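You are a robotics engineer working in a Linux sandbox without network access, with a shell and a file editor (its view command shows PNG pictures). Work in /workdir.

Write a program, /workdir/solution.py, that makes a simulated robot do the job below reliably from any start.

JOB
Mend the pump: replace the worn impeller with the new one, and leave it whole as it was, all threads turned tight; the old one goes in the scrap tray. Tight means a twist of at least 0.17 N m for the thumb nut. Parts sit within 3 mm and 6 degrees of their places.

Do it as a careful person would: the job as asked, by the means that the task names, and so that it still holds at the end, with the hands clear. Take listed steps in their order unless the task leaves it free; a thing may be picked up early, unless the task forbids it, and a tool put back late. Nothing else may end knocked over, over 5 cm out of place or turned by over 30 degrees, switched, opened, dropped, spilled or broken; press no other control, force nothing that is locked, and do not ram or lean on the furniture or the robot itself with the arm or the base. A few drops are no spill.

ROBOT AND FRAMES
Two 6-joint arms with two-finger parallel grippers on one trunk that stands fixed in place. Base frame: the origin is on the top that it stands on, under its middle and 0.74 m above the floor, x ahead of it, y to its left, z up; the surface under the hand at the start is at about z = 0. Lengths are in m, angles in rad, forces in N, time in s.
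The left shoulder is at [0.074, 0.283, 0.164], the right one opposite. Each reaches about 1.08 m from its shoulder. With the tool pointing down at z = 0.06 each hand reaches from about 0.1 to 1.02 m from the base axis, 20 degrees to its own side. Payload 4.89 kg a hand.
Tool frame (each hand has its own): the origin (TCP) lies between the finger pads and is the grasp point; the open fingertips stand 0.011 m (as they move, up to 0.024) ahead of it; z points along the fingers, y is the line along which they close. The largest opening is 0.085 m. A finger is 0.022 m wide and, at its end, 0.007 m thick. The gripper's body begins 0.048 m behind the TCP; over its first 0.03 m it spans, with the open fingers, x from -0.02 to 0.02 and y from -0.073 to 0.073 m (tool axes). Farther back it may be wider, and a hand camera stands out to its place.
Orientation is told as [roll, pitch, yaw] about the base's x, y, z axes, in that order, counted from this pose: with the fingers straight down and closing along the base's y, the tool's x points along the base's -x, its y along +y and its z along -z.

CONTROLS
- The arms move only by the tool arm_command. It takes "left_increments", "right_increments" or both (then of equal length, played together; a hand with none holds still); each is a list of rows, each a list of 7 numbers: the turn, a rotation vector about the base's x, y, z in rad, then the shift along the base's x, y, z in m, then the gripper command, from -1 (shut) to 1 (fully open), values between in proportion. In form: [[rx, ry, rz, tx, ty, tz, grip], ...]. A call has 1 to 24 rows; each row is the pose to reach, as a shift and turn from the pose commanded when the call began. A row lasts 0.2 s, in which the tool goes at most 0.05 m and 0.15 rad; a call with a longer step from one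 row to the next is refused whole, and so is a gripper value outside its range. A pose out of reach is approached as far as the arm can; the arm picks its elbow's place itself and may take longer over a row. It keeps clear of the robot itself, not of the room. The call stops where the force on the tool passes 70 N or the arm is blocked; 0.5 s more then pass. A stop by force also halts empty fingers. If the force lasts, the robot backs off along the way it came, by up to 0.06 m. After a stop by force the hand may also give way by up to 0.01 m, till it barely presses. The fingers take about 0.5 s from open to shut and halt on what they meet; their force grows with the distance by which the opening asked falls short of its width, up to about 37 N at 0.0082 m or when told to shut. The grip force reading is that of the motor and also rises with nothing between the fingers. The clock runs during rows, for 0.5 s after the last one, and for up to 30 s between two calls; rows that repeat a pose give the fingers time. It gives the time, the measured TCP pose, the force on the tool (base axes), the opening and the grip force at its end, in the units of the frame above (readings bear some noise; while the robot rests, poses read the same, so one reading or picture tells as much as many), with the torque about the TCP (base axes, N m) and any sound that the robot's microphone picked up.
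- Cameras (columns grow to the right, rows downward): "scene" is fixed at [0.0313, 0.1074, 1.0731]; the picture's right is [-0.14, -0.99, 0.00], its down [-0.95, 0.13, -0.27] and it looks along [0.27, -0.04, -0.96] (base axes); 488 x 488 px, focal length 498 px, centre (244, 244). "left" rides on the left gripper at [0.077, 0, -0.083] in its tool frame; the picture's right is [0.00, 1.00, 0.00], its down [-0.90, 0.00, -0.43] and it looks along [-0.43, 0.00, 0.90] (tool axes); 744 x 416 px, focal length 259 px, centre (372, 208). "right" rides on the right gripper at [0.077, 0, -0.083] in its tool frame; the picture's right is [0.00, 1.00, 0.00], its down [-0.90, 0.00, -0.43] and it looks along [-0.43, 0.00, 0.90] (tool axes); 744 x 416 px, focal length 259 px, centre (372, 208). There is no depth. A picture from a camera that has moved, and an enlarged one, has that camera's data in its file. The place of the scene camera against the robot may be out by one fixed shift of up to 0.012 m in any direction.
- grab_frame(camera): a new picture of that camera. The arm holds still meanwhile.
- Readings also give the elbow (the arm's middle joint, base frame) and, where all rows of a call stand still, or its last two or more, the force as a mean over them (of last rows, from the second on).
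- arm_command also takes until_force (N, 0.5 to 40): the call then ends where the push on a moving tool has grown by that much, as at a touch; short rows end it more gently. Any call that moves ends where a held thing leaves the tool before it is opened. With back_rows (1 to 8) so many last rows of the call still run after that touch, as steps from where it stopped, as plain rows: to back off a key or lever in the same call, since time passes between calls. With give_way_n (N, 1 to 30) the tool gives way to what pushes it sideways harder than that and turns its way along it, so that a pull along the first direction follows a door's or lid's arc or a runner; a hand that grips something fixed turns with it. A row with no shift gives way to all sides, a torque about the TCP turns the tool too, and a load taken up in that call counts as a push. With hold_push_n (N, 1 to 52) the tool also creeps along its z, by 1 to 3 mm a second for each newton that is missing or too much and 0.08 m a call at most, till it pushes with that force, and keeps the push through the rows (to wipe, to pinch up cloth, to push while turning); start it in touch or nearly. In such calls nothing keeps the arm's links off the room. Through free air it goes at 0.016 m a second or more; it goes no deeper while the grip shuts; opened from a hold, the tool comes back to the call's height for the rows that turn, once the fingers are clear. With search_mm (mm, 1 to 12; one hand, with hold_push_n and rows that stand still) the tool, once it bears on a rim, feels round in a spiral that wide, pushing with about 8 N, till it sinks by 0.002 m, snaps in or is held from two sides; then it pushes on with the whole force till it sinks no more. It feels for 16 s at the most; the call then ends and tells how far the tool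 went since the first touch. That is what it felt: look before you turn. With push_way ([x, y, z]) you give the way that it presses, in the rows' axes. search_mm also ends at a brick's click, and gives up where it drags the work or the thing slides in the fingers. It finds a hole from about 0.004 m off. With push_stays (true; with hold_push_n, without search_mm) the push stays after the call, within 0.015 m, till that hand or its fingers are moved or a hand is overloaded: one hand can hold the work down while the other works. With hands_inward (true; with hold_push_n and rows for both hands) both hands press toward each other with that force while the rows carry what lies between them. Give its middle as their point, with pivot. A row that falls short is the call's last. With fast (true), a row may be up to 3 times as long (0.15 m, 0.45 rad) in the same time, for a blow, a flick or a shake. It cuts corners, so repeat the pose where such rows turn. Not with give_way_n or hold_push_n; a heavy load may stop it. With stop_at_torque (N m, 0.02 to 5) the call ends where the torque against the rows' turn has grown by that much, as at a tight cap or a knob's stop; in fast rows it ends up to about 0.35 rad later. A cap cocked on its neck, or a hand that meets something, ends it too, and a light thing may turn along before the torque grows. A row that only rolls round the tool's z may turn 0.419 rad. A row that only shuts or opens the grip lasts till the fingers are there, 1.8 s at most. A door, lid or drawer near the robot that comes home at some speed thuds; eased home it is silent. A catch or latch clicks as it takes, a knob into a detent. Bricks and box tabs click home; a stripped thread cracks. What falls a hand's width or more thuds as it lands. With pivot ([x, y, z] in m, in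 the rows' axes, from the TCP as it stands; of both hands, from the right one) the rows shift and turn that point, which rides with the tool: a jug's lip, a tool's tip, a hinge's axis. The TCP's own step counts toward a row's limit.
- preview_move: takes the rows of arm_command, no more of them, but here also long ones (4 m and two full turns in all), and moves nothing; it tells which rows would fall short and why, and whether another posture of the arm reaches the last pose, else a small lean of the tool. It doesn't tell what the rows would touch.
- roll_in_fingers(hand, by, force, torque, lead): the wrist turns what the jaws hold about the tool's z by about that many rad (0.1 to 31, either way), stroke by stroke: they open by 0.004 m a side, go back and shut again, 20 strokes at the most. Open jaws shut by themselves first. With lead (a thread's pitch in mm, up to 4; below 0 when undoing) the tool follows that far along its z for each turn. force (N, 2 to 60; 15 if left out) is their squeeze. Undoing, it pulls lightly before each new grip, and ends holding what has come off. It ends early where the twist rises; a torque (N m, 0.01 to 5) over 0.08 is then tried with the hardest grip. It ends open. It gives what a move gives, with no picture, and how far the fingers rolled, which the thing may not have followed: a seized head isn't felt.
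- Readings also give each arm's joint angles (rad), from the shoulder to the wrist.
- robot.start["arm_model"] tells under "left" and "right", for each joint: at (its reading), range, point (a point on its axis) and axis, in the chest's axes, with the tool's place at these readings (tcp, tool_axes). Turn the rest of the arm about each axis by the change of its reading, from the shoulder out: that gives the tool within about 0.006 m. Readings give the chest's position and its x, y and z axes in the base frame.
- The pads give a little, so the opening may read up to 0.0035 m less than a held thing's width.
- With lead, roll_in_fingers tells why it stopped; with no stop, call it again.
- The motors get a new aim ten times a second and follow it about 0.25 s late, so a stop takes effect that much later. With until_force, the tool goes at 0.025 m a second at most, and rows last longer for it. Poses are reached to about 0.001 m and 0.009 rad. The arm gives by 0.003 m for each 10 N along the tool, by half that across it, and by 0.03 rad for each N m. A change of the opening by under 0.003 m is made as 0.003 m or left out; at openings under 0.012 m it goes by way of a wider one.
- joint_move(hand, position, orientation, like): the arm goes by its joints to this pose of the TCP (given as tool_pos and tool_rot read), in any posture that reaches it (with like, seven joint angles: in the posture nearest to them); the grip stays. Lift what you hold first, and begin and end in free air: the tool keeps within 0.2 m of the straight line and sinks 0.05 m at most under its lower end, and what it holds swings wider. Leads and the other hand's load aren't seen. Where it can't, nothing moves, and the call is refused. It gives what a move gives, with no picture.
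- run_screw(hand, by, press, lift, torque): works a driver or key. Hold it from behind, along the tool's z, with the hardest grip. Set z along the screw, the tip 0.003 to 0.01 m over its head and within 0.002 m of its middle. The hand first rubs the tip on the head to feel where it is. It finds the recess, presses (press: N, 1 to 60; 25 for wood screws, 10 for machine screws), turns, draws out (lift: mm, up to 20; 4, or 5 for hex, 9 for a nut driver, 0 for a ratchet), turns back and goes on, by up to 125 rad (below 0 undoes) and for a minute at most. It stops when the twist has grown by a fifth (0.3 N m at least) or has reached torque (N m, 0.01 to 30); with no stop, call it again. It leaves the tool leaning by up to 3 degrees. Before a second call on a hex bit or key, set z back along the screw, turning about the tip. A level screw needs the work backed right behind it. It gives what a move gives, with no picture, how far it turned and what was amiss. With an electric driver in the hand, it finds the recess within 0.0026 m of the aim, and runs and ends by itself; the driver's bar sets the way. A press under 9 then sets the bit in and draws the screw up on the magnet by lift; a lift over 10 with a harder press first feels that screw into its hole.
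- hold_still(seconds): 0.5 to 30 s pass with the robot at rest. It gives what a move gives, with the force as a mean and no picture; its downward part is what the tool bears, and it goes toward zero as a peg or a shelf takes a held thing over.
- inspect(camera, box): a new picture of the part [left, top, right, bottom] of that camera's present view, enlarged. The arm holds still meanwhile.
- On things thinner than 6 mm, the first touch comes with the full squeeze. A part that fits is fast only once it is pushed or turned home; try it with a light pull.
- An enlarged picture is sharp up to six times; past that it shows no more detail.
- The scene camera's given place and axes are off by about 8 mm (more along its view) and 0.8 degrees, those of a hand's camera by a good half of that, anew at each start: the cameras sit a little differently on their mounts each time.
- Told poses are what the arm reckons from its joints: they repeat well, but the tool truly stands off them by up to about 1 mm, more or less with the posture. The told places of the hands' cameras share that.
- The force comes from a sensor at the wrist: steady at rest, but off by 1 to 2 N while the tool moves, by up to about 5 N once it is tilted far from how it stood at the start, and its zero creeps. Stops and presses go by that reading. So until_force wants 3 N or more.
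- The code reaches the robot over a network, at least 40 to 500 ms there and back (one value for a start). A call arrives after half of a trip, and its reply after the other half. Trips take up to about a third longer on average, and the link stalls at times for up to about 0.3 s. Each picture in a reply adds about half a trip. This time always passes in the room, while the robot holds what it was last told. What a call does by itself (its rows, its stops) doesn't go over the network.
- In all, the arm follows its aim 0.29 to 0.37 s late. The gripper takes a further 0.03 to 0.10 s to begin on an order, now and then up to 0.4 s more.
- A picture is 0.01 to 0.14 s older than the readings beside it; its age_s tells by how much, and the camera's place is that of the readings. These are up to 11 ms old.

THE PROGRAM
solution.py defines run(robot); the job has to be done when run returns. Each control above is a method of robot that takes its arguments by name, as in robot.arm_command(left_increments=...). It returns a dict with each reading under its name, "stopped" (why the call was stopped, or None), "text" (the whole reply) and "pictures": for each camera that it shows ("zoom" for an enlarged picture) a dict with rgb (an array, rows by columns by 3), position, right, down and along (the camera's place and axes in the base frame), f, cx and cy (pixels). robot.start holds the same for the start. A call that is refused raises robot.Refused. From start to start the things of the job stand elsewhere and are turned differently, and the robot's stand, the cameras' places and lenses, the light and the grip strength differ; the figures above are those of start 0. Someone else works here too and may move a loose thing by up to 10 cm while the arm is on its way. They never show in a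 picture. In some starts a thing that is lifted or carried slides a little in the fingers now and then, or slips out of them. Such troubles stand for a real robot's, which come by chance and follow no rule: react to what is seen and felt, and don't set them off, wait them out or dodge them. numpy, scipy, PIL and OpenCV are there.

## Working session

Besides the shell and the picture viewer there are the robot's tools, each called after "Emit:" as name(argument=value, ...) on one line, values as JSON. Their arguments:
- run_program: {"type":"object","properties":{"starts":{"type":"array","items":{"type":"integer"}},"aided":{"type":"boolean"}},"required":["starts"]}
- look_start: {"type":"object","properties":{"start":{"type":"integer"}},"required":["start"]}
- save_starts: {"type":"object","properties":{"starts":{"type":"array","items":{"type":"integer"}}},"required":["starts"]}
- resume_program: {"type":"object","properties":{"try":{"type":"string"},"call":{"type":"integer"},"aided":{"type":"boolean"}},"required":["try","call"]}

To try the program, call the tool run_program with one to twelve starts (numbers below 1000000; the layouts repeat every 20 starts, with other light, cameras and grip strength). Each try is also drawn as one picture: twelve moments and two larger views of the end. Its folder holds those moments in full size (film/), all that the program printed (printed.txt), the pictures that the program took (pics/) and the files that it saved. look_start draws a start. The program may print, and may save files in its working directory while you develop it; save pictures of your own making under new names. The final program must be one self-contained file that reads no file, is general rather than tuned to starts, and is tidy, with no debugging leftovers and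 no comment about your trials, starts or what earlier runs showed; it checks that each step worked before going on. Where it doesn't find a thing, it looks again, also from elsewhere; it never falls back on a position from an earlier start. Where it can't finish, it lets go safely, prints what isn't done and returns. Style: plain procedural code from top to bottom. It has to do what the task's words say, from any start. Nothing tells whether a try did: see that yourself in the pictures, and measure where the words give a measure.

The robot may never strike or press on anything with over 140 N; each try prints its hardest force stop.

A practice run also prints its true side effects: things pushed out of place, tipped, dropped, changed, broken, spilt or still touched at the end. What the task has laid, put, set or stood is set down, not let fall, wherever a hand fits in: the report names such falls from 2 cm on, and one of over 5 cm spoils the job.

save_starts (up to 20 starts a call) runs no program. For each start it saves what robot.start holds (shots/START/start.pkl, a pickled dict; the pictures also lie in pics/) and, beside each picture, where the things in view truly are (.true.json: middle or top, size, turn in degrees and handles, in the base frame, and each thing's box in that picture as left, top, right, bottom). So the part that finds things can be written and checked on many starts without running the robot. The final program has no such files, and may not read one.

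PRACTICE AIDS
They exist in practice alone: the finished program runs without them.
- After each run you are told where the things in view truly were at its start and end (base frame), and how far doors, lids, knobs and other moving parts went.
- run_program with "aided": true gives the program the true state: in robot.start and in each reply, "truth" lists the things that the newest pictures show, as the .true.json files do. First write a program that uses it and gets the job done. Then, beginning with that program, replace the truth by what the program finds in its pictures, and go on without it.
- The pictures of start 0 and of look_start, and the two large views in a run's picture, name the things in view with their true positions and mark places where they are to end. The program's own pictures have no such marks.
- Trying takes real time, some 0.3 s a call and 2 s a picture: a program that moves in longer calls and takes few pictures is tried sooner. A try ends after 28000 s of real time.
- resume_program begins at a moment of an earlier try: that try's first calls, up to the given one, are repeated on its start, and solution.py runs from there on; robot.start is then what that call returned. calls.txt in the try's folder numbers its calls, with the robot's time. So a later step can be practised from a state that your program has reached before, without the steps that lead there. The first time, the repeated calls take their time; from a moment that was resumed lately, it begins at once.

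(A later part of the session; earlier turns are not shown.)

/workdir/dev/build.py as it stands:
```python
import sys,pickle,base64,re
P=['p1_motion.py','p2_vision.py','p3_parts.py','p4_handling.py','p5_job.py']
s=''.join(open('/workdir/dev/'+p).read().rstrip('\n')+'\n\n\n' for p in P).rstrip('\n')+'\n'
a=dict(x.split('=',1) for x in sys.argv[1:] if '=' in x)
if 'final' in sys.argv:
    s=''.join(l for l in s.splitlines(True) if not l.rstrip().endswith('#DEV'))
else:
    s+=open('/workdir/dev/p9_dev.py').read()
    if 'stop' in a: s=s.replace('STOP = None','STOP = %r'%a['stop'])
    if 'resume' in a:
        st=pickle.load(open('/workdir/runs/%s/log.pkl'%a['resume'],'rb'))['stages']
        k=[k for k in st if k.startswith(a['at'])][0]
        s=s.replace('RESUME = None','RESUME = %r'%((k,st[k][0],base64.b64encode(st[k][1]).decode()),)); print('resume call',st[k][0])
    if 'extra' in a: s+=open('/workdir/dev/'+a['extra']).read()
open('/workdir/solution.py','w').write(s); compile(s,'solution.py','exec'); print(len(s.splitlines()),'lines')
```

View /tmp/m1.png

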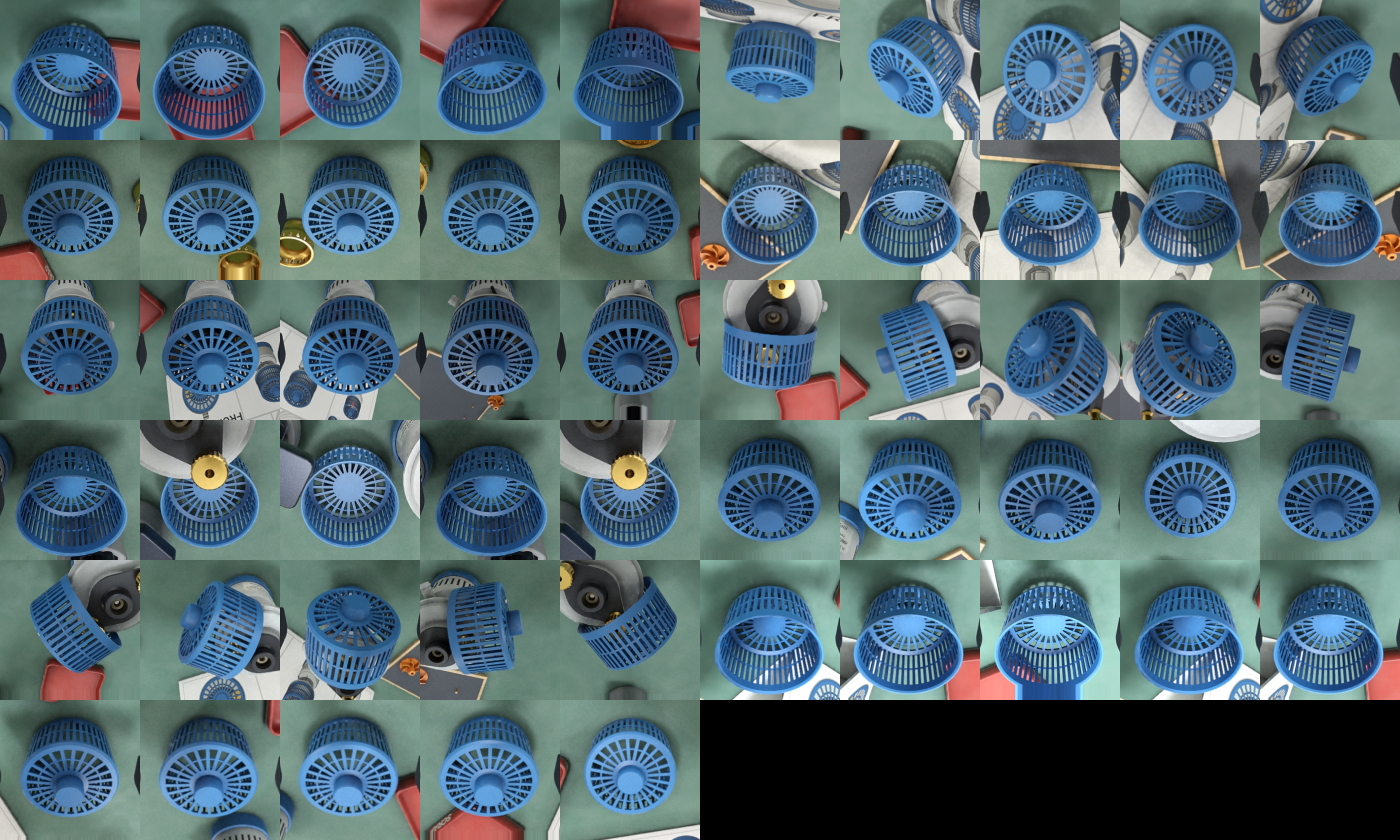

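View /tmp/m.png

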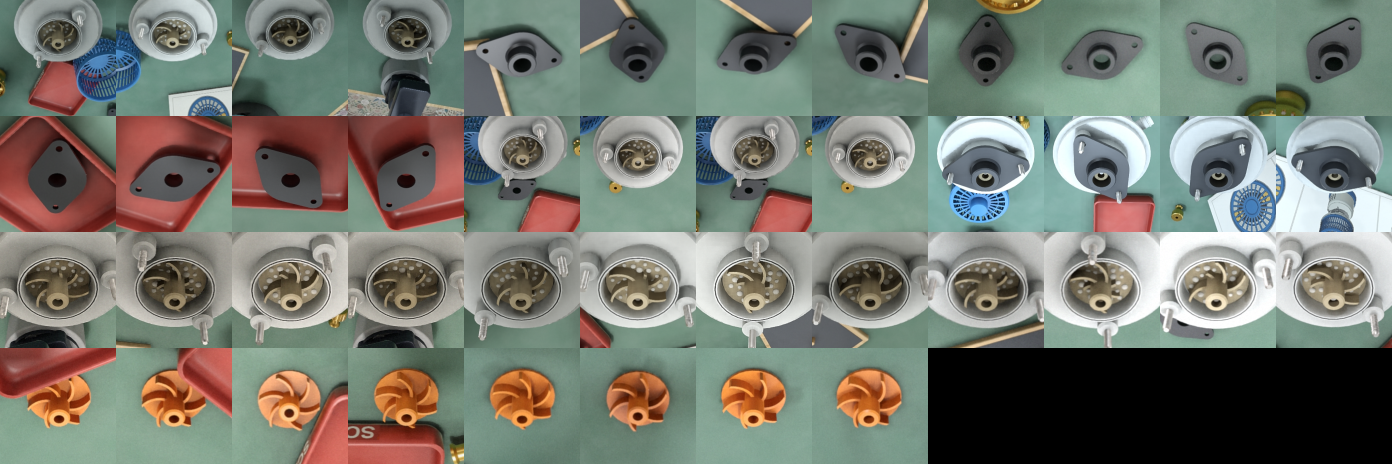

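```bash
cd /workdir/dev; wc -l p*.py build.py off.py; cat p1_motion.py
```

```text
  305 p1_motion.py
  189 p2_vision.py
  151 p3_parts.py
  301 p4_handling.py
  405 p5_job.py
  107 p9_dev.py
   15 build.py
   45 off.py
 1518 total
"""Mend the pump: strip it down, swap the impeller and build it up again."""
from types import SimpleNamespace

import cv2
import numpy as np
from scipy import ndimage, optimize
from scipy.spatial.distance import cdist
from scipy.spatial.transform import Rotation

SIDE = {"left": 1, "right": -1}
OTHER = {"left": "right", "right": "left"}
UP = np.array([0.0, 0.0, 1.0])
STILL = np.zeros(3)
FINGERS_DOWN = Rotation.from_rotvec([0.0, np.pi, 0.0])
TRAVEL_Z = 0.38
TWIST_LIMIT = 2.8

state = SimpleNamespace()


class Trouble(Exception):
    """A step did not work."""


# ---------------------------------------------------------------- poses
# A pose is (point, yaw, lean): the tool points down, turned by yaw, and is then tipped by the rotation
# vector lean. Its twist is its yaw counted from where the last wrist joint is centred.

def wrap(angle, period=2 * np.pi):
    return (angle + period / 2) % period - period / 2


def heading(angle):
    return np.array([np.cos(angle), np.sin(angle)])


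def bearing(vector):
    return np.arctan2(vector[1], vector[0])


def distance(a, b):
    return np.hypot(a[0] - b[0], a[1] - b[1])


def at(xy, z):
    return np.array([xy[0], xy[1], z])


def upright(xy, z, yaw):
    return at(xy, z), yaw, STILL


def drawn_back(pose, by):
    return pose[0] - by * attitude(*pose[1:]).apply(UP), pose[1], pose[2]


def way_in(pose):
    """The poses through which the hand comes down to a pose, at last along its own axis."""
    start = drawn_back(pose, 0.16)
    return [(at(start[0], TRAVEL_Z), *start[1:]), start, drawn_back(pose, 0.03)]


def attitude(yaw, lean):
    return Rotation.from_rotvec(lean) * Rotation.from_rotvec(UP * yaw) * FINGERS_DOWN


def lean_towards(direction):
    """The rotation vector that tips the vertical onto direction."""
    axis = np.cross(UP, direction)
    return axis * np.arctan2(np.linalg.norm(axis), direction[2]) / max(np.linalg.norm(axis), 1e-9)


def yaw_and_lean(rotation):
    lean = lean_towards(rotation.apply(-UP))
    return bearing((Rotation.from_rotvec(-lean) * rotation).apply([-1.0, 0.0, 0.0])), lean


def arm_base(hand):
    return np.array([0.06, 0.42 * SIDE[hand]])


def neutral_yaw(hand, point):
    reach = point[:2] - arm_base(hand)
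    return bearing(reach) + SIDE[hand] * np.arcsin(min(1.0, 0.1333 / np.linalg.norm(reach)))


def nearest_yaw(hand, point, yaw, period=2 * np.pi):
    """The equivalent of yaw that twists the wrist least."""
    return neutral_yaw(hand, point) + np.clip(wrap(yaw - neutral_yaw(hand, point), period), -TWIST_LIMIT, TWIST_LIMIT)


def reading(hand, name):
    return state.reply[hand + "_" + name]


def position(hand):
    return np.array(reading(hand, "tool_pos"))


def orientation(hand):
    return Rotation.from_euler("xyz", reading(hand, "tool_rot")) * FINGERS_DOWN


def pose_of(hand):
    yaw, lean = yaw_and_lean(orientation(hand))
    joints = reading(hand, "joint angles")
    rough = SIDE[hand] * (joints[6] - joints[0])
    return position(hand), rough + wrap(yaw - rough), lean


def tool_yaw(hand):
    return pose_of(hand)[1]


def twist(hand):
    return tool_yaw(hand) - neutral_yaw(hand, position(hand))


def upward_force(hand):
    return reading(hand, "wrist_force")[2]


def turning_torque(hand):
    return reading(hand, "torque")[2]


# ---------------------------------------------------------------- moves

def rows(hand, steps):
    return {hand + "_increments": [[*map(float, turn), *map(float, by), state.grip[hand]] for turn, by in steps]}


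def send(hand, steps, **options):
    """Play (turn, shift) steps, counted from the pose last commanded; tell why the arm stopped, if it did."""
    state.reply = state.robot.arm_command(**rows(hand, steps), **options)
    return state.reply["stopped"]


def steps_to(hand, poses):
    steps = []
    for point, yaw, lean in poses:
        turn = (attitude(yaw, lean) * orientation(hand).inv()).as_rotvec()
        if abs(yaw - tool_yaw(hand) - turn[2]) > np.pi:
            turn *= 1 - 2 * np.pi / np.linalg.norm(turn)
        steps.append((turn, point - position(hand)))
    return steps


def arc(hand, start, end, count=None):
    """Poses from start to end along an arc round the arm's base; rows apart unless a count is given."""
    first, last = [np.array([distance(point, arm_base(hand)), bearing(point[:2] - arm_base(hand)), point[2], yaw, *lean])
                   for point, yaw, lean in (start, end)]
    change = last - first
    length = np.linalg.norm(change[:3] * [1, max(first[0], last[0]), 1])
    count = count or int(max(length / 0.045, np.linalg.norm(change[3:]) / 0.13)) + 1
    return [(at(arm_base(hand) + way[0] * heading(way[1]), way[2]), way[3], way[4:])
            for way in np.linspace(first, last, count + 1)[1:]]


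def move(hand, pose):
    """Go to a pose through free air."""
    if np.linalg.norm(position(hand) - pose[0]) < 0.002 and abs(pose[1] - tool_yaw(hand)) > 0.3:
        roll(hand, pose[1] - tool_yaw(hand))
    for _ in range(6):
        poses = arc(hand, pose_of(hand), pose)
        stopped = send(hand, steps_to(hand, poses[:24]))
        if stopped:
            raise Trouble(stopped)
        if len(poses) <= 24:
            break
    if np.linalg.norm(position(hand) - pose[0]) > 0.012 or abs(tool_yaw(hand) - pose[1]) > 0.1:
        raise Trouble("the %s hand fell short of %s" % (hand, np.round(pose[0], 3)))


def settle(hand, pose):
    """Go to a pose and take out what error is left."""
    for _ in range(4):
        move(hand, pose)
        if distance(position(hand), pose[0]) < 0.00025:
            break


def shift(hand, by, step=0.02, **options):
    count = int(np.clip(np.ceil(np.linalg.norm(by) / step), 1, 24))
    return send(hand, [(STILL, by * k / count) for k in range(1, count + 1)], **options)


def roll(hand, angle, rise=0.0, step=0.4, **options):
    count = int(np.clip(np.ceil(abs(angle) / step), 1, 24))
    return send(hand, [(UP * angle * k / count, UP * rise * k / count) for k in range(1, count + 1)], **options)


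def feel_to(hand, point, force=4.0):
    """Creep to a point till something is felt; tell how far short the hand ended."""
    way = point - position(hand)
    shift(hand, way, step=0.003, until_force=force)
    return (point - position(hand)) @ way / np.linalg.norm(way)


def touch_down(hand, lowest, force=4.0):
    """Sink till something is felt, to lowest at the most; give the height reached."""
    feel_to(hand, at(position(hand), lowest), force)
    return position(hand)[2]


def jaws(hand, width):
    state.grip[hand] = float(np.clip(width / 0.0425 - 1, -1, 1))
    send(hand, [(STILL, STILL)])
    return reading(hand, "opening")


def rise(hand, z=TRAVEL_Z):
    if position(hand)[2] < z - 0.01:
        move(hand, (at(position(hand), z), *pose_of(hand)[1:]))


def travel(hand, xy, yaw, z=TRAVEL_Z):
    rise(hand, z)
    move(hand, upright(xy, z, yaw))


def rest_pose(hand):
    corner = np.array([0.45, 0.52 * SIDE[hand]])
    return upright(corner, 0.5, neutral_yaw(hand, corner))


def rest(hand):
    if np.linalg.norm(position(hand) - rest_pose(hand)[0]) > 0.02:
        rise(hand)
        move(hand, rest_pose(hand))


def clear_hands():
    """Bring both hands to rest, first the one that has a free way."""
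    for hand in SIDE:
        rise(hand)
    for hand in sorted(SIDE, key=lambda hand: not can_go(hand, rest_pose(hand))):
        rest(hand)


# ---------------------------------------------------------------- keeping clear
# Arms and obstacles are both modelled as balls: rows of (x, y, z, radius).

HAND_BALLS = np.array([[0, 0.03, -0.055, 0.03], [0, -0.03, -0.055, 0.03],
                       [0.08, 0.012, -0.095, 0.035], [0.08, -0.012, -0.095, 0.035]])


def rod(start, end, radius, count=12):
    return np.linspace([*start, radius], [*end, radius], count)


def arm_balls(hand, pose):
    """The arm from the shoulder to the hand camera."""
    point, turn = pose[0], attitude(*pose[1:])
    along = turn.apply(UP)
    wrist = point - 0.242 * along
    swing = neutral_yaw(hand, wrist)
    ahead, inward = at(heading(swing), 0.0), at(heading(swing - SIDE[hand] * np.pi / 2), 0.0)
    link = np.cross(inward, along) * SIDE[hand]
    bend = wrist - 0.0997 * link / np.linalg.norm(link)
    shoulder, knuckle = at(arm_base(hand), 0.164), bend - 0.1333 * inward
    span = np.linalg.norm(knuckle - shoulder)
    raised = np.arctan2(knuckle[2] - shoulder[2], (knuckle - shoulder) @ ahead)
    raised += np.arccos(min(1.0, (0.425 ** 2 + span ** 2 - 0.3922 ** 2) / (2 * 0.425 * span)))
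    elbow = shoulder + 0.425 * (ahead * np.cos(raised) + UP * np.sin(raised))
    return np.vstack([rod(shoulder + 0.137 * inward, elbow + 0.137 * inward, 0.055), rod(elbow, knuckle, 0.045),
                      rod(knuckle, bend, 0.045, 4), rod(bend, wrist, 0.045, 4), rod(wrist, point - 0.09 * along, 0.045, 5),
                      np.c_[point + turn.apply(HAND_BALLS[:, :3]), HAND_BALLS[:, 3]]])


def gap(balls, others):
    return (cdist(balls[:, :3], others[:, :3]) - balls[:, 3:] - others[:, 3]).min()


def obstacles(pump=True):
    """The leaflet, the trunk, the strainer where it is put aside, and the pump."""
    balls = []
    for foot in (0, 4):
        for k in np.linspace(0, 1, 14):
            balls.append(rod(*(state.leaflet[foot:foot + 2] * (1 - k) + state.leaflet[2:4] * k), 0.006, 18))
    balls.append(rod(UP * 0.02, UP * 0.5, 0.04))
    balls += [rod(at(part.xy, 0.02), at(part.xy, 0.03), 0.06, 2) for part in state.aside if part.name == "strainer"]
    if pump:
        balls.append(rod(at(state.pump.xy, 0.03), at(state.pump.xy, 0.125), 0.06, 4))
    return np.vstack(balls)


def room(hand, pose, pump=True):
    """How far the arm at a pose is from the nearest obstacle."""
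    return gap(arm_balls(hand, pose), obstacles(pump))


def can_go(hand, *poses):
    """Whether the arm can get through these poses one after another without meeting the robot itself."""
    path = [pose_of(hand)]
    for pose in poses:
        path += arc(hand, path[-1], pose, min(6, 24 // len(poses)))
    return "would fall short" not in state.robot.preview_move(**rows(hand, steps_to(hand, path[1:])))["text"]


def can_reach(hand, pose):
    """Whether the arm can travel to above a pose and come down onto it."""
    return can_go(hand, (at(position(hand), max(position(hand)[2], TRAVEL_Z)), *pose_of(hand)[1:]), way_in(pose)[0], pose)
```

```bash
cd /workdir/dev; cat p2_vision.py p3_parts.py
```

```text
# ---------------------------------------------------------------- pictures

MAT_COLOUR = np.array([110.0, 142.0, 127.0])
# Ranges of hue (degrees), saturation and value, after balancing on the mat.
TINTS = {"mat": ((125, 180), (0.12, 0.6), (0.08, 9)), "white": ((0, 360), (-1, 0.13), (0.6, 9)),
         "grey": ((0, 360), (-1, 0.12), (0.42, 9)), "black": ((0, 360), (-1, 0.3), (0, 0.42)),
         "blue": ((195, 222), (0.27, 2), (0.3, 9)), "red": ((342, 368), (0.33, 2), (0.15, 9)),
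         "orange": ((8, 33), (0.3, 2), (0.15, 9)), "brass": ((37, 62), (0.3, 2), (0.25, 9))}


def mount_of(camera, picture):
    """Where a camera sits on its hand; for the scene camera, in the room."""
    turn = Rotation.from_matrix(np.array([picture["right"], picture["down"], picture["along"]]).T)
    if camera not in SIDE:
        return np.array(picture["position"]), turn
    back = orientation(camera).inv()
    return back.apply(picture["position"] - position(camera)), back * turn


def bare_view(camera, picture):
    return SimpleNamespace(camera=camera, poses={hand: pose_of(hand) for hand in SIDE}, focal=picture["f"],
                           middle=np.array([picture["cx"], picture["cy"]]) - 0.5)


def make_view(camera, picture):
    """A picture balanced on the mat's colour, with the poses of the hands."""
    view, image = bare_view(camera, picture), picture["rgb"].astype(np.float32)
    hue, saturation, value = cv2.split(cv2.cvtColor(image / 255, cv2.COLOR_RGB2HSV))
    mat = (hue > 115) & (hue < 182) & (saturation > 0.1) & (value > 0.15)
    if mat.mean() > 0.1:
        state.gain[camera] = (MAT_COLOUR / np.median(image[mat], axis=0)).astype(np.float32)
    view.hsv = cv2.cvtColor(cv2.GaussianBlur(image * state.gain[camera], (0, 0), 0.6) / 255, cv2.COLOR_RGB2HSV)
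    return view


def photo(camera):
    return make_view(camera, state.robot.grab_frame(camera=camera)["pictures"][camera])


def close_up(hand, point, half):
    """An enlarged picture of what lies within half of a point."""
    lens = state.robot.start["pictures"][hand]
    pixels = project(bare_view(hand, lens), sheet(point, point[2], half, half).reshape(-1, 3))
    size = np.array(lens["rgb"].shape[1::-1])
    low = np.clip(pixels.min(axis=0), 0, size - 70)
    box = np.r_[low, np.clip(pixels.max(axis=0), low + 70, size)].astype(int).tolist()
    return make_view(hand, state.robot.inspect(camera=hand, box=box)["pictures"]["zoom"])


def camera_pose(view, mount=None):
    offset, turn = mount or state.mount[view.camera]
    if view.camera not in SIDE:
        return offset, turn
    point, yaw, lean = view.poses[view.camera]
    return point + attitude(yaw, lean).apply(offset), attitude(yaw, lean) * turn


def project(view, points, mount=None):
    place, turn = camera_pose(view, mount)
    local = (points - place) @ turn.as_matrix()
    return view.middle + view.focal * local[..., :2] / np.maximum(local[..., 2:], 1e-3)


def layer(view, name):
    """A picture's brightness ("light", as a logarithm), or where it shows one of the tints."""
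    if name == "light":
        return np.log(view.hsv[..., 2] + 0.05)
    low, high = np.array(TINTS[name]).T
    inside = np.all((view.hsv - low) % 360 < high - low, axis=2).astype(np.float32)
    return inside * (1 - layer(view, "mat")) if name == "black" else inside


def sample(view, values, points, outside=None):
    """The values of a layer at a sheet of points in the room."""
    outside = float(values.mean()) if outside is None else outside
    return cv2.remap(values, project(view, points).astype(np.float32), None, cv2.INTER_LINEAR, borderValue=outside)


def sheet(centre, z, half, cell):
    """A level square of points; its first index runs along x, its second along y."""
    steps = np.arange(-round(half / cell), round(half / cell) + 1) * cell
    x, y = np.meshgrid(centre[0] + steps, centre[1] + steps, indexing="ij")
    return np.dstack([x, y, np.full_like(x, z)])


def ring_mean(values, inner, outer, cell):
    """For each cell, the mean of the values between two radii round it."""
    steps = np.arange(-int(outer / cell) - 1, int(outer / cell) + 2)
    radius = np.hypot(*np.meshgrid(steps, steps))
    ring = np.clip(outer / cell - radius + 0.5, 0, 1) - (np.clip(inner / cell - radius + 0.5, 0, 1) if inner else 0)
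    return cv2.filter2D(values, -1, (ring / ring.sum()).astype(np.float32))


def peak(scores):
    return np.unravel_index(np.argmax(scores), scores.shape)


def outline(view, corners, shrink=1):
    """The pixels that a convex body covers."""
    mask = np.zeros(np.array(view.hsv.shape[:2]) // shrink, np.uint8)
    pixels = np.clip(project(view, corners) / shrink, -2000, 2000)
    return cv2.fillConvexPoly(mask, cv2.convexHull((pixels * 16).astype(np.int32)), 1, shift=4)


# ---------------------------------------------------------------- the table

TABLE_CELL = 0.005
# The leaflet is a tent card; its corners as (towards the reader, along the fold, up).
TENT = np.array([(u, v, z) for u, z in ((0.0965, 0.0), (-0.06, 0.265), (-0.0965, 0.0)) for v in (-0.21, 0.21)])


def table_sheet(z):
    return sheet((0.3, 0.0), z, 0.9, TABLE_CELL)


def hidden_by_robot(view):
    """The pixels that show the arms or the dark fingers."""
    mask = (view.hsv[..., 2] < 0.22).astype(np.uint8)
    place, turn = camera_pose(view)
    for hand, pose in view.poses.items():
        for ball in arm_balls(hand, pose)[:24 if hand == view.camera else None]:
            if (ball[:3] - place) @ turn.apply(UP) > 0.1:
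                mask |= outline(view, ball[:3] + 1.15 * ball[3] * np.vstack([np.eye(3), -np.eye(3)]))
    return mask > 0


def seen_share(views, colour, z):
    """For each table cell, the share of the views that show that colour at that height over it."""
    shares = [sample(view, np.where(view.hidden, np.float32("nan"), layer(view, colour)), table_sheet(z), np.nan)
              for view in views]
    return (np.nansum(shares, axis=0) / (np.isfinite(shares).sum(axis=0) + 0.5)).astype(np.float32)


def find_mat(views):
    """The table cells within the mat's border."""
    labels, _ = ndimage.label(ndimage.binary_opening(seen_share(views, "mat", 0.0) > 0.3, iterations=3))
    mat = ((labels > 0) & (np.bincount(labels.ravel())[labels] * TABLE_CELL ** 2 > 0.04)).astype(np.uint8)
    if not mat.any():
        raise Trouble("the mat was not found")
    return cv2.fillConvexPoly(mat, cv2.convexHull(cv2.findNonZero(mat)), 1) > 0


def find_leaflet(views, mat):
    """Fit the tent card's outline to the white paper in all views; give its corners."""
    papers = [(1.5 * layer(view, "white") - 1.5 * layer(view, "mat") - 0.5) * ~view.hidden for view in views]
    small = [cv2.resize(paper, np.array(paper.shape[::-1]) // 4, interpolation=cv2.INTER_AREA) for paper in papers]

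    def corners(guess):
        return Rotation.from_rotvec(UP * guess[2]).apply(TENT) + at(guess, 0.0)

    def misfit(guess):
        return -sum(float((outline(view, corners(guess), 4) * paper).sum()) for view, paper in zip(views, small))

    level = table_sheet(0.1)
    votes = sum(sample(view, paper, level, 0.0) for view, paper in zip(views, papers))
    middle = level[peak(np.where(mat, ndimage.gaussian_filter(votes, 0.05 / TABLE_CELL), -np.inf))]
    guesses = [at(xy, yaw) for xy in sheet(middle, 0.0, 0.12, 0.06).reshape(-1, 3) for yaw in np.arange(16) * np.pi / 8]
    fits = [minimise(misfit, guess, [0.03, 0.03, 0.2]) for guess in sorted(guesses, key=misfit)[:6]]
    return corners(min(fits, key=misfit))


def minimise(cost, guess, steps):
    simplex = guess + np.vstack([np.zeros(len(steps)), np.diag(steps)])
    options = {"initial_simplex": simplex, "xatol": min(steps) / 30, "fatol": np.inf}
    return optimize.minimize(cost, guess, method="Nelder-Mead", options=options).x


def find_patch(views, mat, colour, z, radius):
    """Where on the mat the views agree on a lone patch of that colour at that height, or None."""
    votes = seen_share(views, colour, z)
    scores = ring_mean(votes, 0, radius, TABLE_CELL) - 2 * ring_mean(votes, 1.6 * radius, 2.4 * radius, TABLE_CELL)
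    scores *= ndimage.binary_erosion(mat, iterations=6)
    state.score = scores.max(); state.scores=scores #DEV
    return table_sheet(z)[peak(scores)][:2] if scores.max() > 0.15 else None


def read_table(views):
    """Find the leaflet and the bare mat; give where the pump, the tray and the new impeller are."""
    for view in views:
        view.hidden = hidden_by_robot(view)
    mat = find_mat(views)
    state.leaflet = find_leaflet(views, mat)
    state.bare = mat & ndimage.binary_closing(seen_share(views, "mat", 0.0) > 0.5)
    pump = find_patch(views, mat, "blue", 0.188, 0.05)
    for view in views:
        view.hidden |= outline(view, state.leaflet) > 0
    return pump, find_patch(views, mat, "red", 0.01, 0.06), find_patch(views, mat, "orange", 0.018, 0.02)


# ---------------------------------------------------------------- parts seen from close by

# A pattern is the least score that counts and its rings: (layer, inner radius, outer radius, weight).
STRAINER_RIM = (0.4, [("blue", 0.044, 0.048, 0.25), ("blue", 0.044, 0.052, 0.25), ("blue", 0.044, 0.056, 0.25),
                      ("blue", 0.044, 0.06, 0.25), ("blue", 0.06, 0.075, -1)])
FLANGE = (0.4, [("grey", 0.046, 0.053, 1), ("grey", 0.056, 0.061, -1)])
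GASKET = (0.15, [("light", 0.0254, 0.0262, -1), ("light", 0.0244, 0.0251, 0.5), ("light", 0.0266, 0.0273, 0.5)])
POST = (0.05, [("light", 0.0052, 0.0066, 1), ("light", 0.0074, 0.0088, -1)])
STUD = (0.55, [("black", 0, 0.002, -0.5), ("black", 0, 0.0028, -0.5), ("black", 0.003, 0.0055, 1)])
NUT_FACE = (1.0, [("brass", 0.004, 0.0105, 1), ("brass", 0.016, 0.022, -1),
                  ("light", 0.0032, 0.006, 0.5), ("light", 0, 0.0026, -0.5)])
COVER_PLATE = (0.45, [("black", 0, 0.027, 1), ("black", 0.047, 0.056, -1)])
IMPELLER_DISC = (0.5, [("orange", 0, 0.022, 1), ("orange", 0.027, 0.035, -1)])
HUB_FACE = (0.7, [("orange", 0.0035, 0.012, 0.7), ("light", 0.003, 0.0055, 0.7), ("light", 0, 0.0023, -0.7)])
TRAY = (0.5, [("red", 0, 0.075, 1)])
BARE_MAT = (0.93, [("mat", 0, 0.055, 1)])

# Heights on the pump, and how far the studs stand from its axis.
SPOUT_Z, FLANGE_Z, GASKET_Z, COVER_Z, STUD_Z, NUT_TOP, RIM_Z = 0.099, 0.129, 0.150, 0.152, 0.16, 0.180, 0.185
STUD_RADIUS = 0.036


def locate(view, pattern, guess, reach, others=()):
    """The middle of a round thing that lies at the height of guess and within reach of it, or None."""
    least, rings = pattern
    layers = {name: layer(view, name) for name, *_ in rings}
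    coarse = max(0.0004, reach / 130)
    for cell, half in ((coarse, reach), (0.0002, 2 * coarse)):
        points = sheet(guess, guess[2], half, cell)
        scores = np.zeros(points.shape[:2])
        for name, inner, outer, weight in rings:
            edge = int(outer / cell) + 2
            values = sample(view, layers[name], sheet(guess, guess[2], (len(points) // 2 + edge) * cell, cell))
            scores += weight * ring_mean(values, inner, outer, cell)[edge:-edge, edge:-edge]
        if guess[2] < 0.1 and reach > 0.05:
            scores -= 9 * sample(view, outline(view, state.leaflet).astype(np.float32), points, 1.0)
        for other in others:
            scores -= 9 * (np.linalg.norm(points[..., :2] - other, axis=2) < 0.025)
        guess = points[peak(scores)]
    note("locate", pattern, scores.max(), guess) #DEV
    return guess if scores.max() > least else None


# Each reader takes a view and a guess; it gives a thing's middle and the heading of its axis, or None.

def round_reader(pattern, reach):
    def read(view, guess):
        middle = locate(view, pattern, guess, reach)
        return None if middle is None else (middle, 0.0)
    return read


def read_nuts(view, guess):
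    """The point midway between the two nuts on the pump."""
    first = locate(view, NUT_FACE, guess, STUD_RADIUS + 0.012)
    second = None if first is None else locate(view, NUT_FACE, 2 * guess - first, 0.025, [first[:2]])
    if second is None or abs(distance(first, second) - 2 * STUD_RADIUS) > 0.009:
        return None
    return (first + second) / 2, bearing(first - second)


def read_chamber(view, guess):
    """The gasket of the open pump, and the posts under the studs, which are found by their glittering threads."""
    middle = locate(view, GASKET, guess, 0.008)
    if middle is None:
        return None
    light = layer(view, "light")
    glitter = np.abs(light - cv2.GaussianBlur(light, (0, 0), view.focal / 250))
    angles = np.linspace(0, 2 * np.pi, 1440, endpoint=False)
    points = np.linspace(0.004, 0.014, 20)[:, None, None] * UP + middle + STUD_RADIUS * np.c_[heading(angles).T, 0 * angles]
    scores = ndimage.gaussian_filter1d(sample(view, glitter, points).mean(axis=0), 12, mode="wrap")
    arm = STUD_RADIUS * at(heading(angles[np.argmax(scores[:720] * scores[720:])]), 0.0)
    first, second = locate(view, POST, middle + arm, 0.004), locate(view, POST, middle - arm, 0.004)
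    if first is None or second is None or distance((first + second) / 2, middle) > 0.002:
        return None
    return middle, bearing(first - second)


def cover_edge(grown):
    """Points round the cover's plate, whose outline is stretched over three circles."""
    angles = np.linspace(0, 2 * np.pi, 180, endpoint=False)
    support = np.maximum(0.028, STUD_RADIUS * np.abs(np.cos(angles)) + 0.009) + grown
    radii = (support / np.maximum(np.cos(angles[:, None] - angles), 1e-6)).min(axis=1)
    return radii * np.exp(1j * angles)


def read_cover(view, guess):
    """The cover's plate, from the step to black round its edge."""
    cell, half = 0.0003, 0.066
    black = cv2.GaussianBlur(sample(view, layer(view, "black"), sheet(guess, guess[2], half, cell)), (0, 0), 3)
    edges = np.array([cover_edge(-0.001), cover_edge(0.001)])

    def misfit(fit):
        points = (edges * np.exp(1j * fit[2]) + complex(fit[0] + half, fit[1] + half)) / cell
        inside, outside = ndimage.map_coordinates(black, [points.real, points.imag], order=1, mode="nearest")
        return (outside - inside).mean()

    guesses = [at(xy, yaw) for xy in sheet((0, 0), 0.0, 0.014, 0.002).reshape(-1, 3) for yaw in np.arange(30) * np.pi / 30]
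    fit = minimise(misfit, min(guesses, key=misfit), [0.001, 0.001, 0.03])
    note("cover", -misfit(fit), guess + at(fit, 0.0), np.degrees(fit[2])) #DEV
    return (guess + at(fit, 0.0), fit[2]) if misfit(fit) < -0.25 else None


def locate_spout(views, centre):
    """The heading of the pale stub that sticks out of the pump's side, or None."""
    angles = np.linspace(-np.pi, np.pi, 720, endpoint=False)
    radii = np.linspace(0.060, 0.065, 6)[:, None]
    points = np.dstack([centre[0] + radii * np.cos(angles), centre[1] + radii * np.sin(angles),
                        np.full((len(radii), len(angles)), SPOUT_Z)])
    total, weight = 0.0, 0.3
    for view in views:
        pale = sample(view, layer(view, "grey"), points).mean(axis=0)
        stub = ndimage.uniform_filter1d(pale, 29, mode="wrap")
        stub -= np.maximum(np.roll(stub, 29), np.roll(stub, -29)) / 2 + (np.roll(stub, 29) + np.roll(stub, -29)) / 4
        in_sight = np.clip(((camera_pose(view)[0][:2] - centre[:2]) @ heading(angles) - 0.01) / 0.03, 0, 1)
        total, weight = total + stub * in_sight, weight + in_sight
    scores = ndimage.gaussian_filter1d(total / weight, 3, mode="wrap")
    note("spout", scores.max(), np.degrees(angles[np.argmax(scores)])) #DEV
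    return angles[np.argmax(scores)] if scores.max() > 0.3 else None


def crossing(views, points):
    """Where the lines of sight from the views through these points meet; upright lines keep the points' height."""
    matrix, target = 0.02 * np.diag(UP), 0.02 * UP * points[0]
    for view, point in zip(views, points):
        ray = point - camera_pose(view)[0]
        across = np.eye(3) - np.outer(ray, ray) / (ray @ ray)
        matrix, target = matrix + across, target + across @ point
    return np.linalg.solve(matrix, target)


def fit_mount(hand, sightings, marks):
    """Correct a hand camera's mount so that all sightings (view, index of the mark, pixel) agree."""
    offset, turn = state.mount[hand]

    def mount(x):
        return offset + x[:3], turn * Rotation.from_rotvec(x[3:6])

    def moved(x):
        return [mark + at(by, 0.0) for mark, by in zip(marks, x[6:].reshape(-1, 2))]

    def errors(x):
        misses = [(project(view, moved(x)[k], mount(x)) - pixel) * 250 / view.focal for view, k, pixel in sightings]
        return np.concatenate([*misses, x[:3] * 40, x[3:6] * 10])

    fit = optimize.least_squares(errors, np.zeros(6 + 2 * len(marks)), loss="soft_l1", f_scale=0.3, x_scale=0.01)
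    state.mount[hand] = mount(fit.x)
    note("mount", hand, len(sightings), np.median(np.abs(fit.fun[:-6])), np.abs(fit.fun[:-6]).max(), fit.x[:6] * 1000) #DEV
    return moved(fit.x)
```

```bash
cd /workdir/dev; cat p4_handling.py
```

```text
# ---------------------------------------------------------------- looking for things
# A part's heights count from its foot: face is the level that is looked for, hold that of the TCP when it is
# gripped, and seat that of the foot on the pump. Its heading is the pump's while it sits there.

def make_part(name, pattern, read, size, face, hold, width, seat):
    return SimpleNamespace(**locals(), xy=None, foot=seat, heading=0.0, in_hand=0.0)


def survey():
    """Look over the table, from more places if need be, till the pump, the tray and the new impeller are found."""
    for hand in SIDE:
        rise(hand, 0.5)
    for hand in sorted(SIDE, key=lambda hand: -position(hand)[1] * SIDE[hand]):
        rest(hand)
    views = []
    for x, y in ((0.42, 0.2), (0.62, 0.1), (0.25, 0.2)):
        for hand in SIDE:
            spot = np.array([x, y * SIDE[hand]])
            for turn in (-2.1, 0.0, 2.1):
                pose = upright(spot, 0.52, neutral_yaw(hand, spot) + turn)
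                if can_go(hand, pose):
                    move(hand, pose)
                    views.append(photo(hand))
            rest(hand)
        views.append(photo("scene"))
        places = read_table(views)
        if all(place is not None for place in places):
            return places
    raise Trouble("the pump, the tray or the new impeller was not found")


def stand_off(hand):
    """How far the hand keeps beside what it looks at, to see past its load."""
    return 0.0 if state.load[hand] is None else 0.09


def find(hand, guess, yaw, pattern, size, reach=0.13, others=()):
    """Look from high above for a thing that may have been moved, from other sides too; give its xy, or None."""
    rest(OTHER[hand])
    for turn in (0.0, 2.1, -2.1, 1.05, -1.05):
        look = nearest_yaw(hand, guess, yaw + turn)
        pose = upright(guess[:2] + stand_off(hand) * heading(look), TRAVEL_Z, look)
        if can_reach(hand, pose):
            travel(hand, pose[0], look)
            for near in sorted({0.02, reach}):
                middle = locate(close_up(hand, guess, size + near), pattern, guess, near, others)
                if middle is not None and np.abs(middle - guess).max() < near - 0.002:
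                    return middle[:2]
    return None


def is_free(hand, pose):
    """Whether the hand can swing from where it is to a pose without coming near anything."""
    return min(room(hand, way) for way in arc(hand, pose_of(hand), pose, 10)) > 0.005 and can_go(hand, pose)


def pinpoint(hand, guess, z, yaw, read, size):
    """Look at a thing from opposite sides; give where the lines of sight cross and its heading, or None."""
    views, sightings = [], []
    for count, eighths in enumerate((0, 4, 2, 6, 1, 5, 3, 7)):
        look = nearest_yaw(hand, guess, yaw + eighths * np.pi / 4)
        pose = upright(guess[:2] + 0.8 * stand_off(hand) * heading(look), z, look)
        if is_free(hand, pose):
            move(hand, pose)
            view = close_up(hand, guess, size + 0.01)
            sighting = read(view, guess)
            if sighting is not None:
                views.append(view)
                sightings.append(sighting)
        if count % 2 and len(views) >= 2:
            points, axes = zip(*sightings)
            note("pinpoint", crossing(views, points), np.degrees(axes)) #DEV
            return crossing(views, points), np.angle(np.exp(2j * np.array(axes)).sum()) / 2
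    return None


def find_pump(hand, yaw):
    pattern, z = (STRAINER_RIM, RIM_Z) if state.pump.closed else (FLANGE, FLANGE_Z)
    for _ in range(4):
        before = state.pump.xy
        found = find(hand, at(before, z), yaw, pattern, 0.075)
        if found is None:
            break
        state.pump.xy = found
        if distance(before, found) < 0.02:
            return
    raise Trouble("the pump was not found")


def measure_pump(hand, read, level, z, yaw):
    """Find the pump, then its middle and heading exactly, by what lies on it at that level."""
    for _ in range(3):
        find_pump(hand, yaw)
        found = pinpoint(hand, at(state.pump.xy, level), z, yaw, read, 0.052)
        if found is not None and abs(found[0][2] - level) < 0.003:
            state.pump.xy = found[0][:2]
            state.pump.heading += wrap(found[1] - state.pump.heading, np.pi)
            note("pump", state.pump.xy, np.degrees(state.pump.heading)) #DEV
            return
    raise Trouble("the pump could not be measured")


def stud(side):
    return state.pump.xy + side * STUD_RADIUS * heading(state.pump.heading)


def views_from(hand, stations, half):
    """Pictures of the pump's top from stations given as (twist, step ahead, step aside, height)."""
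    views = []
    for turn, ahead, aside, z in stations:
        yaw = neutral_yaw(hand, state.pump.xy) + turn
        pose = upright(state.pump.xy + ahead * heading(yaw) + aside * heading(yaw + np.pi / 2), z, yaw)
        if is_free(hand, pose):
            move(hand, pose)
            views.append(close_up(hand, at(state.pump.xy, NUT_TOP), half))
    return views


def inspect_pump(hand):
    """Measure the closed pump from all round: its middle, and its heading by the spout."""
    jaws(hand, 0.085)
    for start in (-2.36, -2.7, -2.0):
        find_pump(hand, neutral_yaw(hand, state.pump.xy) + start)
        guess = at(state.pump.xy, RIM_Z)
        views = views_from(hand, [(start + k * np.pi / 2, 0, 0, 0.26) for k in range(4)], 0.11)
        points = [locate(view, STRAINER_RIM, guess, 0.025) for view in views]
        if len(points) == 4 and all(point is not None for point in points):
            middle, = fit_mount(hand, [(view, 0, project(view, point)) for view, point in zip(views, points)], [guess])
            spout = locate_spout(views, middle)
            if spout is not None:
                state.pump.xy, state.pump.heading = middle[:2], spout - np.pi / 2
                note("pump", state.pump.xy, np.degrees(state.pump.heading)) #DEV
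                return
    raise Trouble("the pump's spout was not found")


def calibrate(hand):
    """Correct a hand's camera on the two nuts, whose height is known."""
    stations = np.array([(-2.4, 0, 0, 0.29), (-1.2, -0.04, 0.03, 0.29), (0, 0, -0.04, 0.29), (1.2, 0.04, 0, 0.29),
                         (2.4, 0, 0.03, 0.29), (2.4, 0, 0, 0.22), (1.2, 0.02, 0.03, 0.22), (0, 0, 0, 0.22),
                         (-1.2, 0, -0.02, 0.22), (-2.4, 0.02, 0, 0.22)])
    jaws(hand, 0.085)
    for turn in (0.0, 0.3, -0.3):
        find_pump(hand, neutral_yaw(hand, state.pump.xy) + stations[0, 0])
        marks, sightings = [at(stud(side), NUT_TOP) for side in (1, -1)], []
        for view in views_from(hand, stations + [turn, 0, 0, 0], 0.075):
            points = [locate(view, NUT_FACE, mark, 0.018) for mark in marks]
            sightings += [(view, k, project(view, point)) for k, point in enumerate(points) if point is not None]
        if len(sightings) >= 10:
            first, second = fit_mount(hand, sightings, marks)
            if abs(distance(first, second) - 2 * STUD_RADIUS) < 0.0015:
                state.pump.xy, state.pump.heading = (first + second)[:2] / 2, bearing(first - second)
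                note("pump", state.pump.xy, np.degrees(state.pump.heading), distance(first, second)) #DEV
                return
    raise Trouble("the nuts were not found")


# ---------------------------------------------------------------- taking and putting

def hands_by_reach(xy):
    return sorted(SIDE, key=lambda hand: abs(distance(xy, arm_base(hand)) - 0.5))


def choose_grip(point, yaw, period):
    """A hand, and a yaw a whole number of periods from the given one, for coming down onto a point."""
    for margin in (0.025, 0.005):
        for hand in hands_by_reach(point):
            neutral = neutral_yaw(hand, point)
            turns = wrap(yaw + np.arange(0, 2 * np.pi - 0.01, period) - neutral)
            for turn in sorted(turns[np.abs(turns) <= TWIST_LIMIT], key=lambda turn: abs(abs(turn) - np.pi / 2)):
                pose = upright(point, point[2], neutral + turn)
                if room(hand, pose) > margin:
                    rest(OTHER[hand])
                    if can_reach(hand, pose):
                        return hand, pose[1]
    raise Trouble("no hand can reach %s" % np.round(point, 3))


def holds(hand, part):
    return abs(reading(hand, "opening") - part.width) < 0.003


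def grip(hand, part, pose):
    """Come in along the tool's axis and shut the jaws on a part; tell whether they have it."""
    point, yaw, lean = pose
    jaws(hand, part.width + 0.013)
    settle(hand, (point - 0.03 * attitude(yaw, lean).apply(UP), yaw, lean))
    if feel_to(hand, point) > 0.003:
        return False
    settle(hand, pose)
    jaws(hand, 0.0)
    note("grip", part.name, position(hand), reading(hand, "opening")) #DEV
    return holds(hand, part)


def lift(hand, part):
    """Draw a gripped part up gently; tell whether it came."""
    part.in_hand = part.heading - tool_yaw(hand)
    if feel_to(hand, position(hand) + 0.025 * UP, 10) > 0.004 or not holds(hand, part):
        return False
    state.load[hand] = part
    peek(hand) #DEV
    state.aside = [other for other in state.aside if other is not part]
    return True


def let_go(hand, part):
    """Open the jaws on a part that stands by itself, and draw back."""
    part.xy, part.heading = position(hand)[:2], tool_yaw(hand) + part.in_hand
    jaws(hand, part.width + 0.013)
    state.load[hand] = None
    shift(hand, -0.045 * orientation(hand).apply(UP))


def grip_pose(hand, part, yaw):
    """The pose in which to grip a part that lies on the table, or None."""
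    z = part.foot + part.hold + 0.045
    found = pinpoint(hand, at(part.xy, part.foot + part.face), z, yaw, part.read, part.size)
    if found is None:
        return None
    face, axis = found
    part.xy = face[:2]
    if part.name == "cover":
        part.heading += wrap(axis - part.heading, np.pi)
        yaw = nearest_yaw(hand, face, yaw + wrap(axis - yaw, np.pi))
    if part.name != "new impeller":
        return upright(face, part.foot + part.hold, yaw)
    disc = pinpoint(hand, at(face, face[2] - 0.02), z, tool_yaw(hand), round_reader(IMPELLER_DISC, 0.018), 0.04)
    if disc is None:
        return None
    tilt = (face - disc[0])[:2] / 0.02
    note("tilt", face, disc[0], tilt) #DEV
    if np.linalg.norm(tilt) < 0.12:
        return upright(face, face[2] + part.hold - part.face, yaw)
    axis = at(tilt, 1.0) / np.linalg.norm(at(tilt, 1.0))
    return face + (part.hold - part.face) * axis, yaw, lean_towards(axis)


def pick_up(part):
    """Find a part on the table and take it; give the hand that holds it and whether it lay level."""
    period = np.pi if part.name == "cover" else np.pi / 4
    for _ in range(6):
        before = part.xy
        hand, yaw = choose_grip(at(before, part.foot + part.hold), part.heading - part.in_hand, period)
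        jaws(hand, 0.085)
        others = [other.xy for other in state.aside if other is not part]
        found = find(hand, at(before, part.foot + min(part.face, part.size)), yaw, part.pattern, part.size, others=others)
        if found is None:
            break
        part.xy = found
        pose = grip_pose(hand, part, yaw) if distance(before, found) < 0.02 else None
        if pose is not None:
            if grip(hand, part, pose) and lift(hand, part):
                return hand, not pose[2].any()
            let_go(hand, part)
    raise Trouble("the %s could not be picked up" % part.name)


def free_spots(hand, part):
    """Places on the bare mat where a part can stand and be taken again, the best first."""
    spots = table_sheet(0.0)[::4, ::4, :2].reshape(-1, 2)
    from_pump, reach, from_other_arm, from_trunk = cdist([state.pump.xy, arm_base(hand), arm_base(OTHER[hand]), (0, 0)], spots)
    spare = [ndimage.distance_transform_edt(state.bare)[::4, ::4].ravel() * TABLE_CELL - 0.058,
             from_pump - 0.17, reach - 0.27, 0.8 - reach, from_other_arm - 0.27, from_trunk - 0.16]
    for other in state.aside + [state.tray]:
        spare.append(np.linalg.norm(spots - other.xy, axis=1) - (0.17 if "strainer" in (part.name, other.name) else 0.09))
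    spare = np.min(spare, axis=0)
    cost = from_pump + 0.5 * np.abs(reach - 0.45) - 6 * np.minimum(spare, 0.035)
    return spots[spare > 0][np.argsort(cost[spare > 0])]


def set_down(hand, part, xy, yaw, floor):
    """Lower a part till it touches what lies at about the height floor, and let it go."""
    travel(hand, xy, yaw)
    move(hand, upright(xy, floor + part.hold + 0.02, yaw))
    peek(hand) #DEV
    if touch_down(hand, floor + part.hold - 0.012) < floor + part.hold - 0.01:
        raise Trouble("the %s met no ground" % part.name)
    note("down", part.name, position(hand)) #DEV
    part.foot = floor
    let_go(hand, part)
    state.aside.append(part)


def put_aside(hand, part):
    refused = []
    for xy in free_spots(hand, part):
        if len(refused) > 8:
            break
        poses = [upright(xy, part.hold, neutral_yaw(hand, xy) + turn) for turn in np.linspace(-2.4, 2.4, 7)]
        if any(distance(xy, other) < 0.08 for other in refused) or min(room(hand, pose) for pose in poses) < 0.03:
            continue
        yaw = nearest_yaw(hand, xy, tool_yaw(hand), np.pi)
        if can_reach(hand, upright(xy, part.hold, yaw)):
            travel(hand, xy + stand_off(hand) * heading(yaw), yaw)
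            if locate(photo(hand), BARE_MAT, at(xy, 0.0), 0.002) is not None:
                return set_down(hand, part, xy, yaw, 0.0)
        refused.append(xy)
    raise Trouble("there is no room for the %s" % part.name)
```

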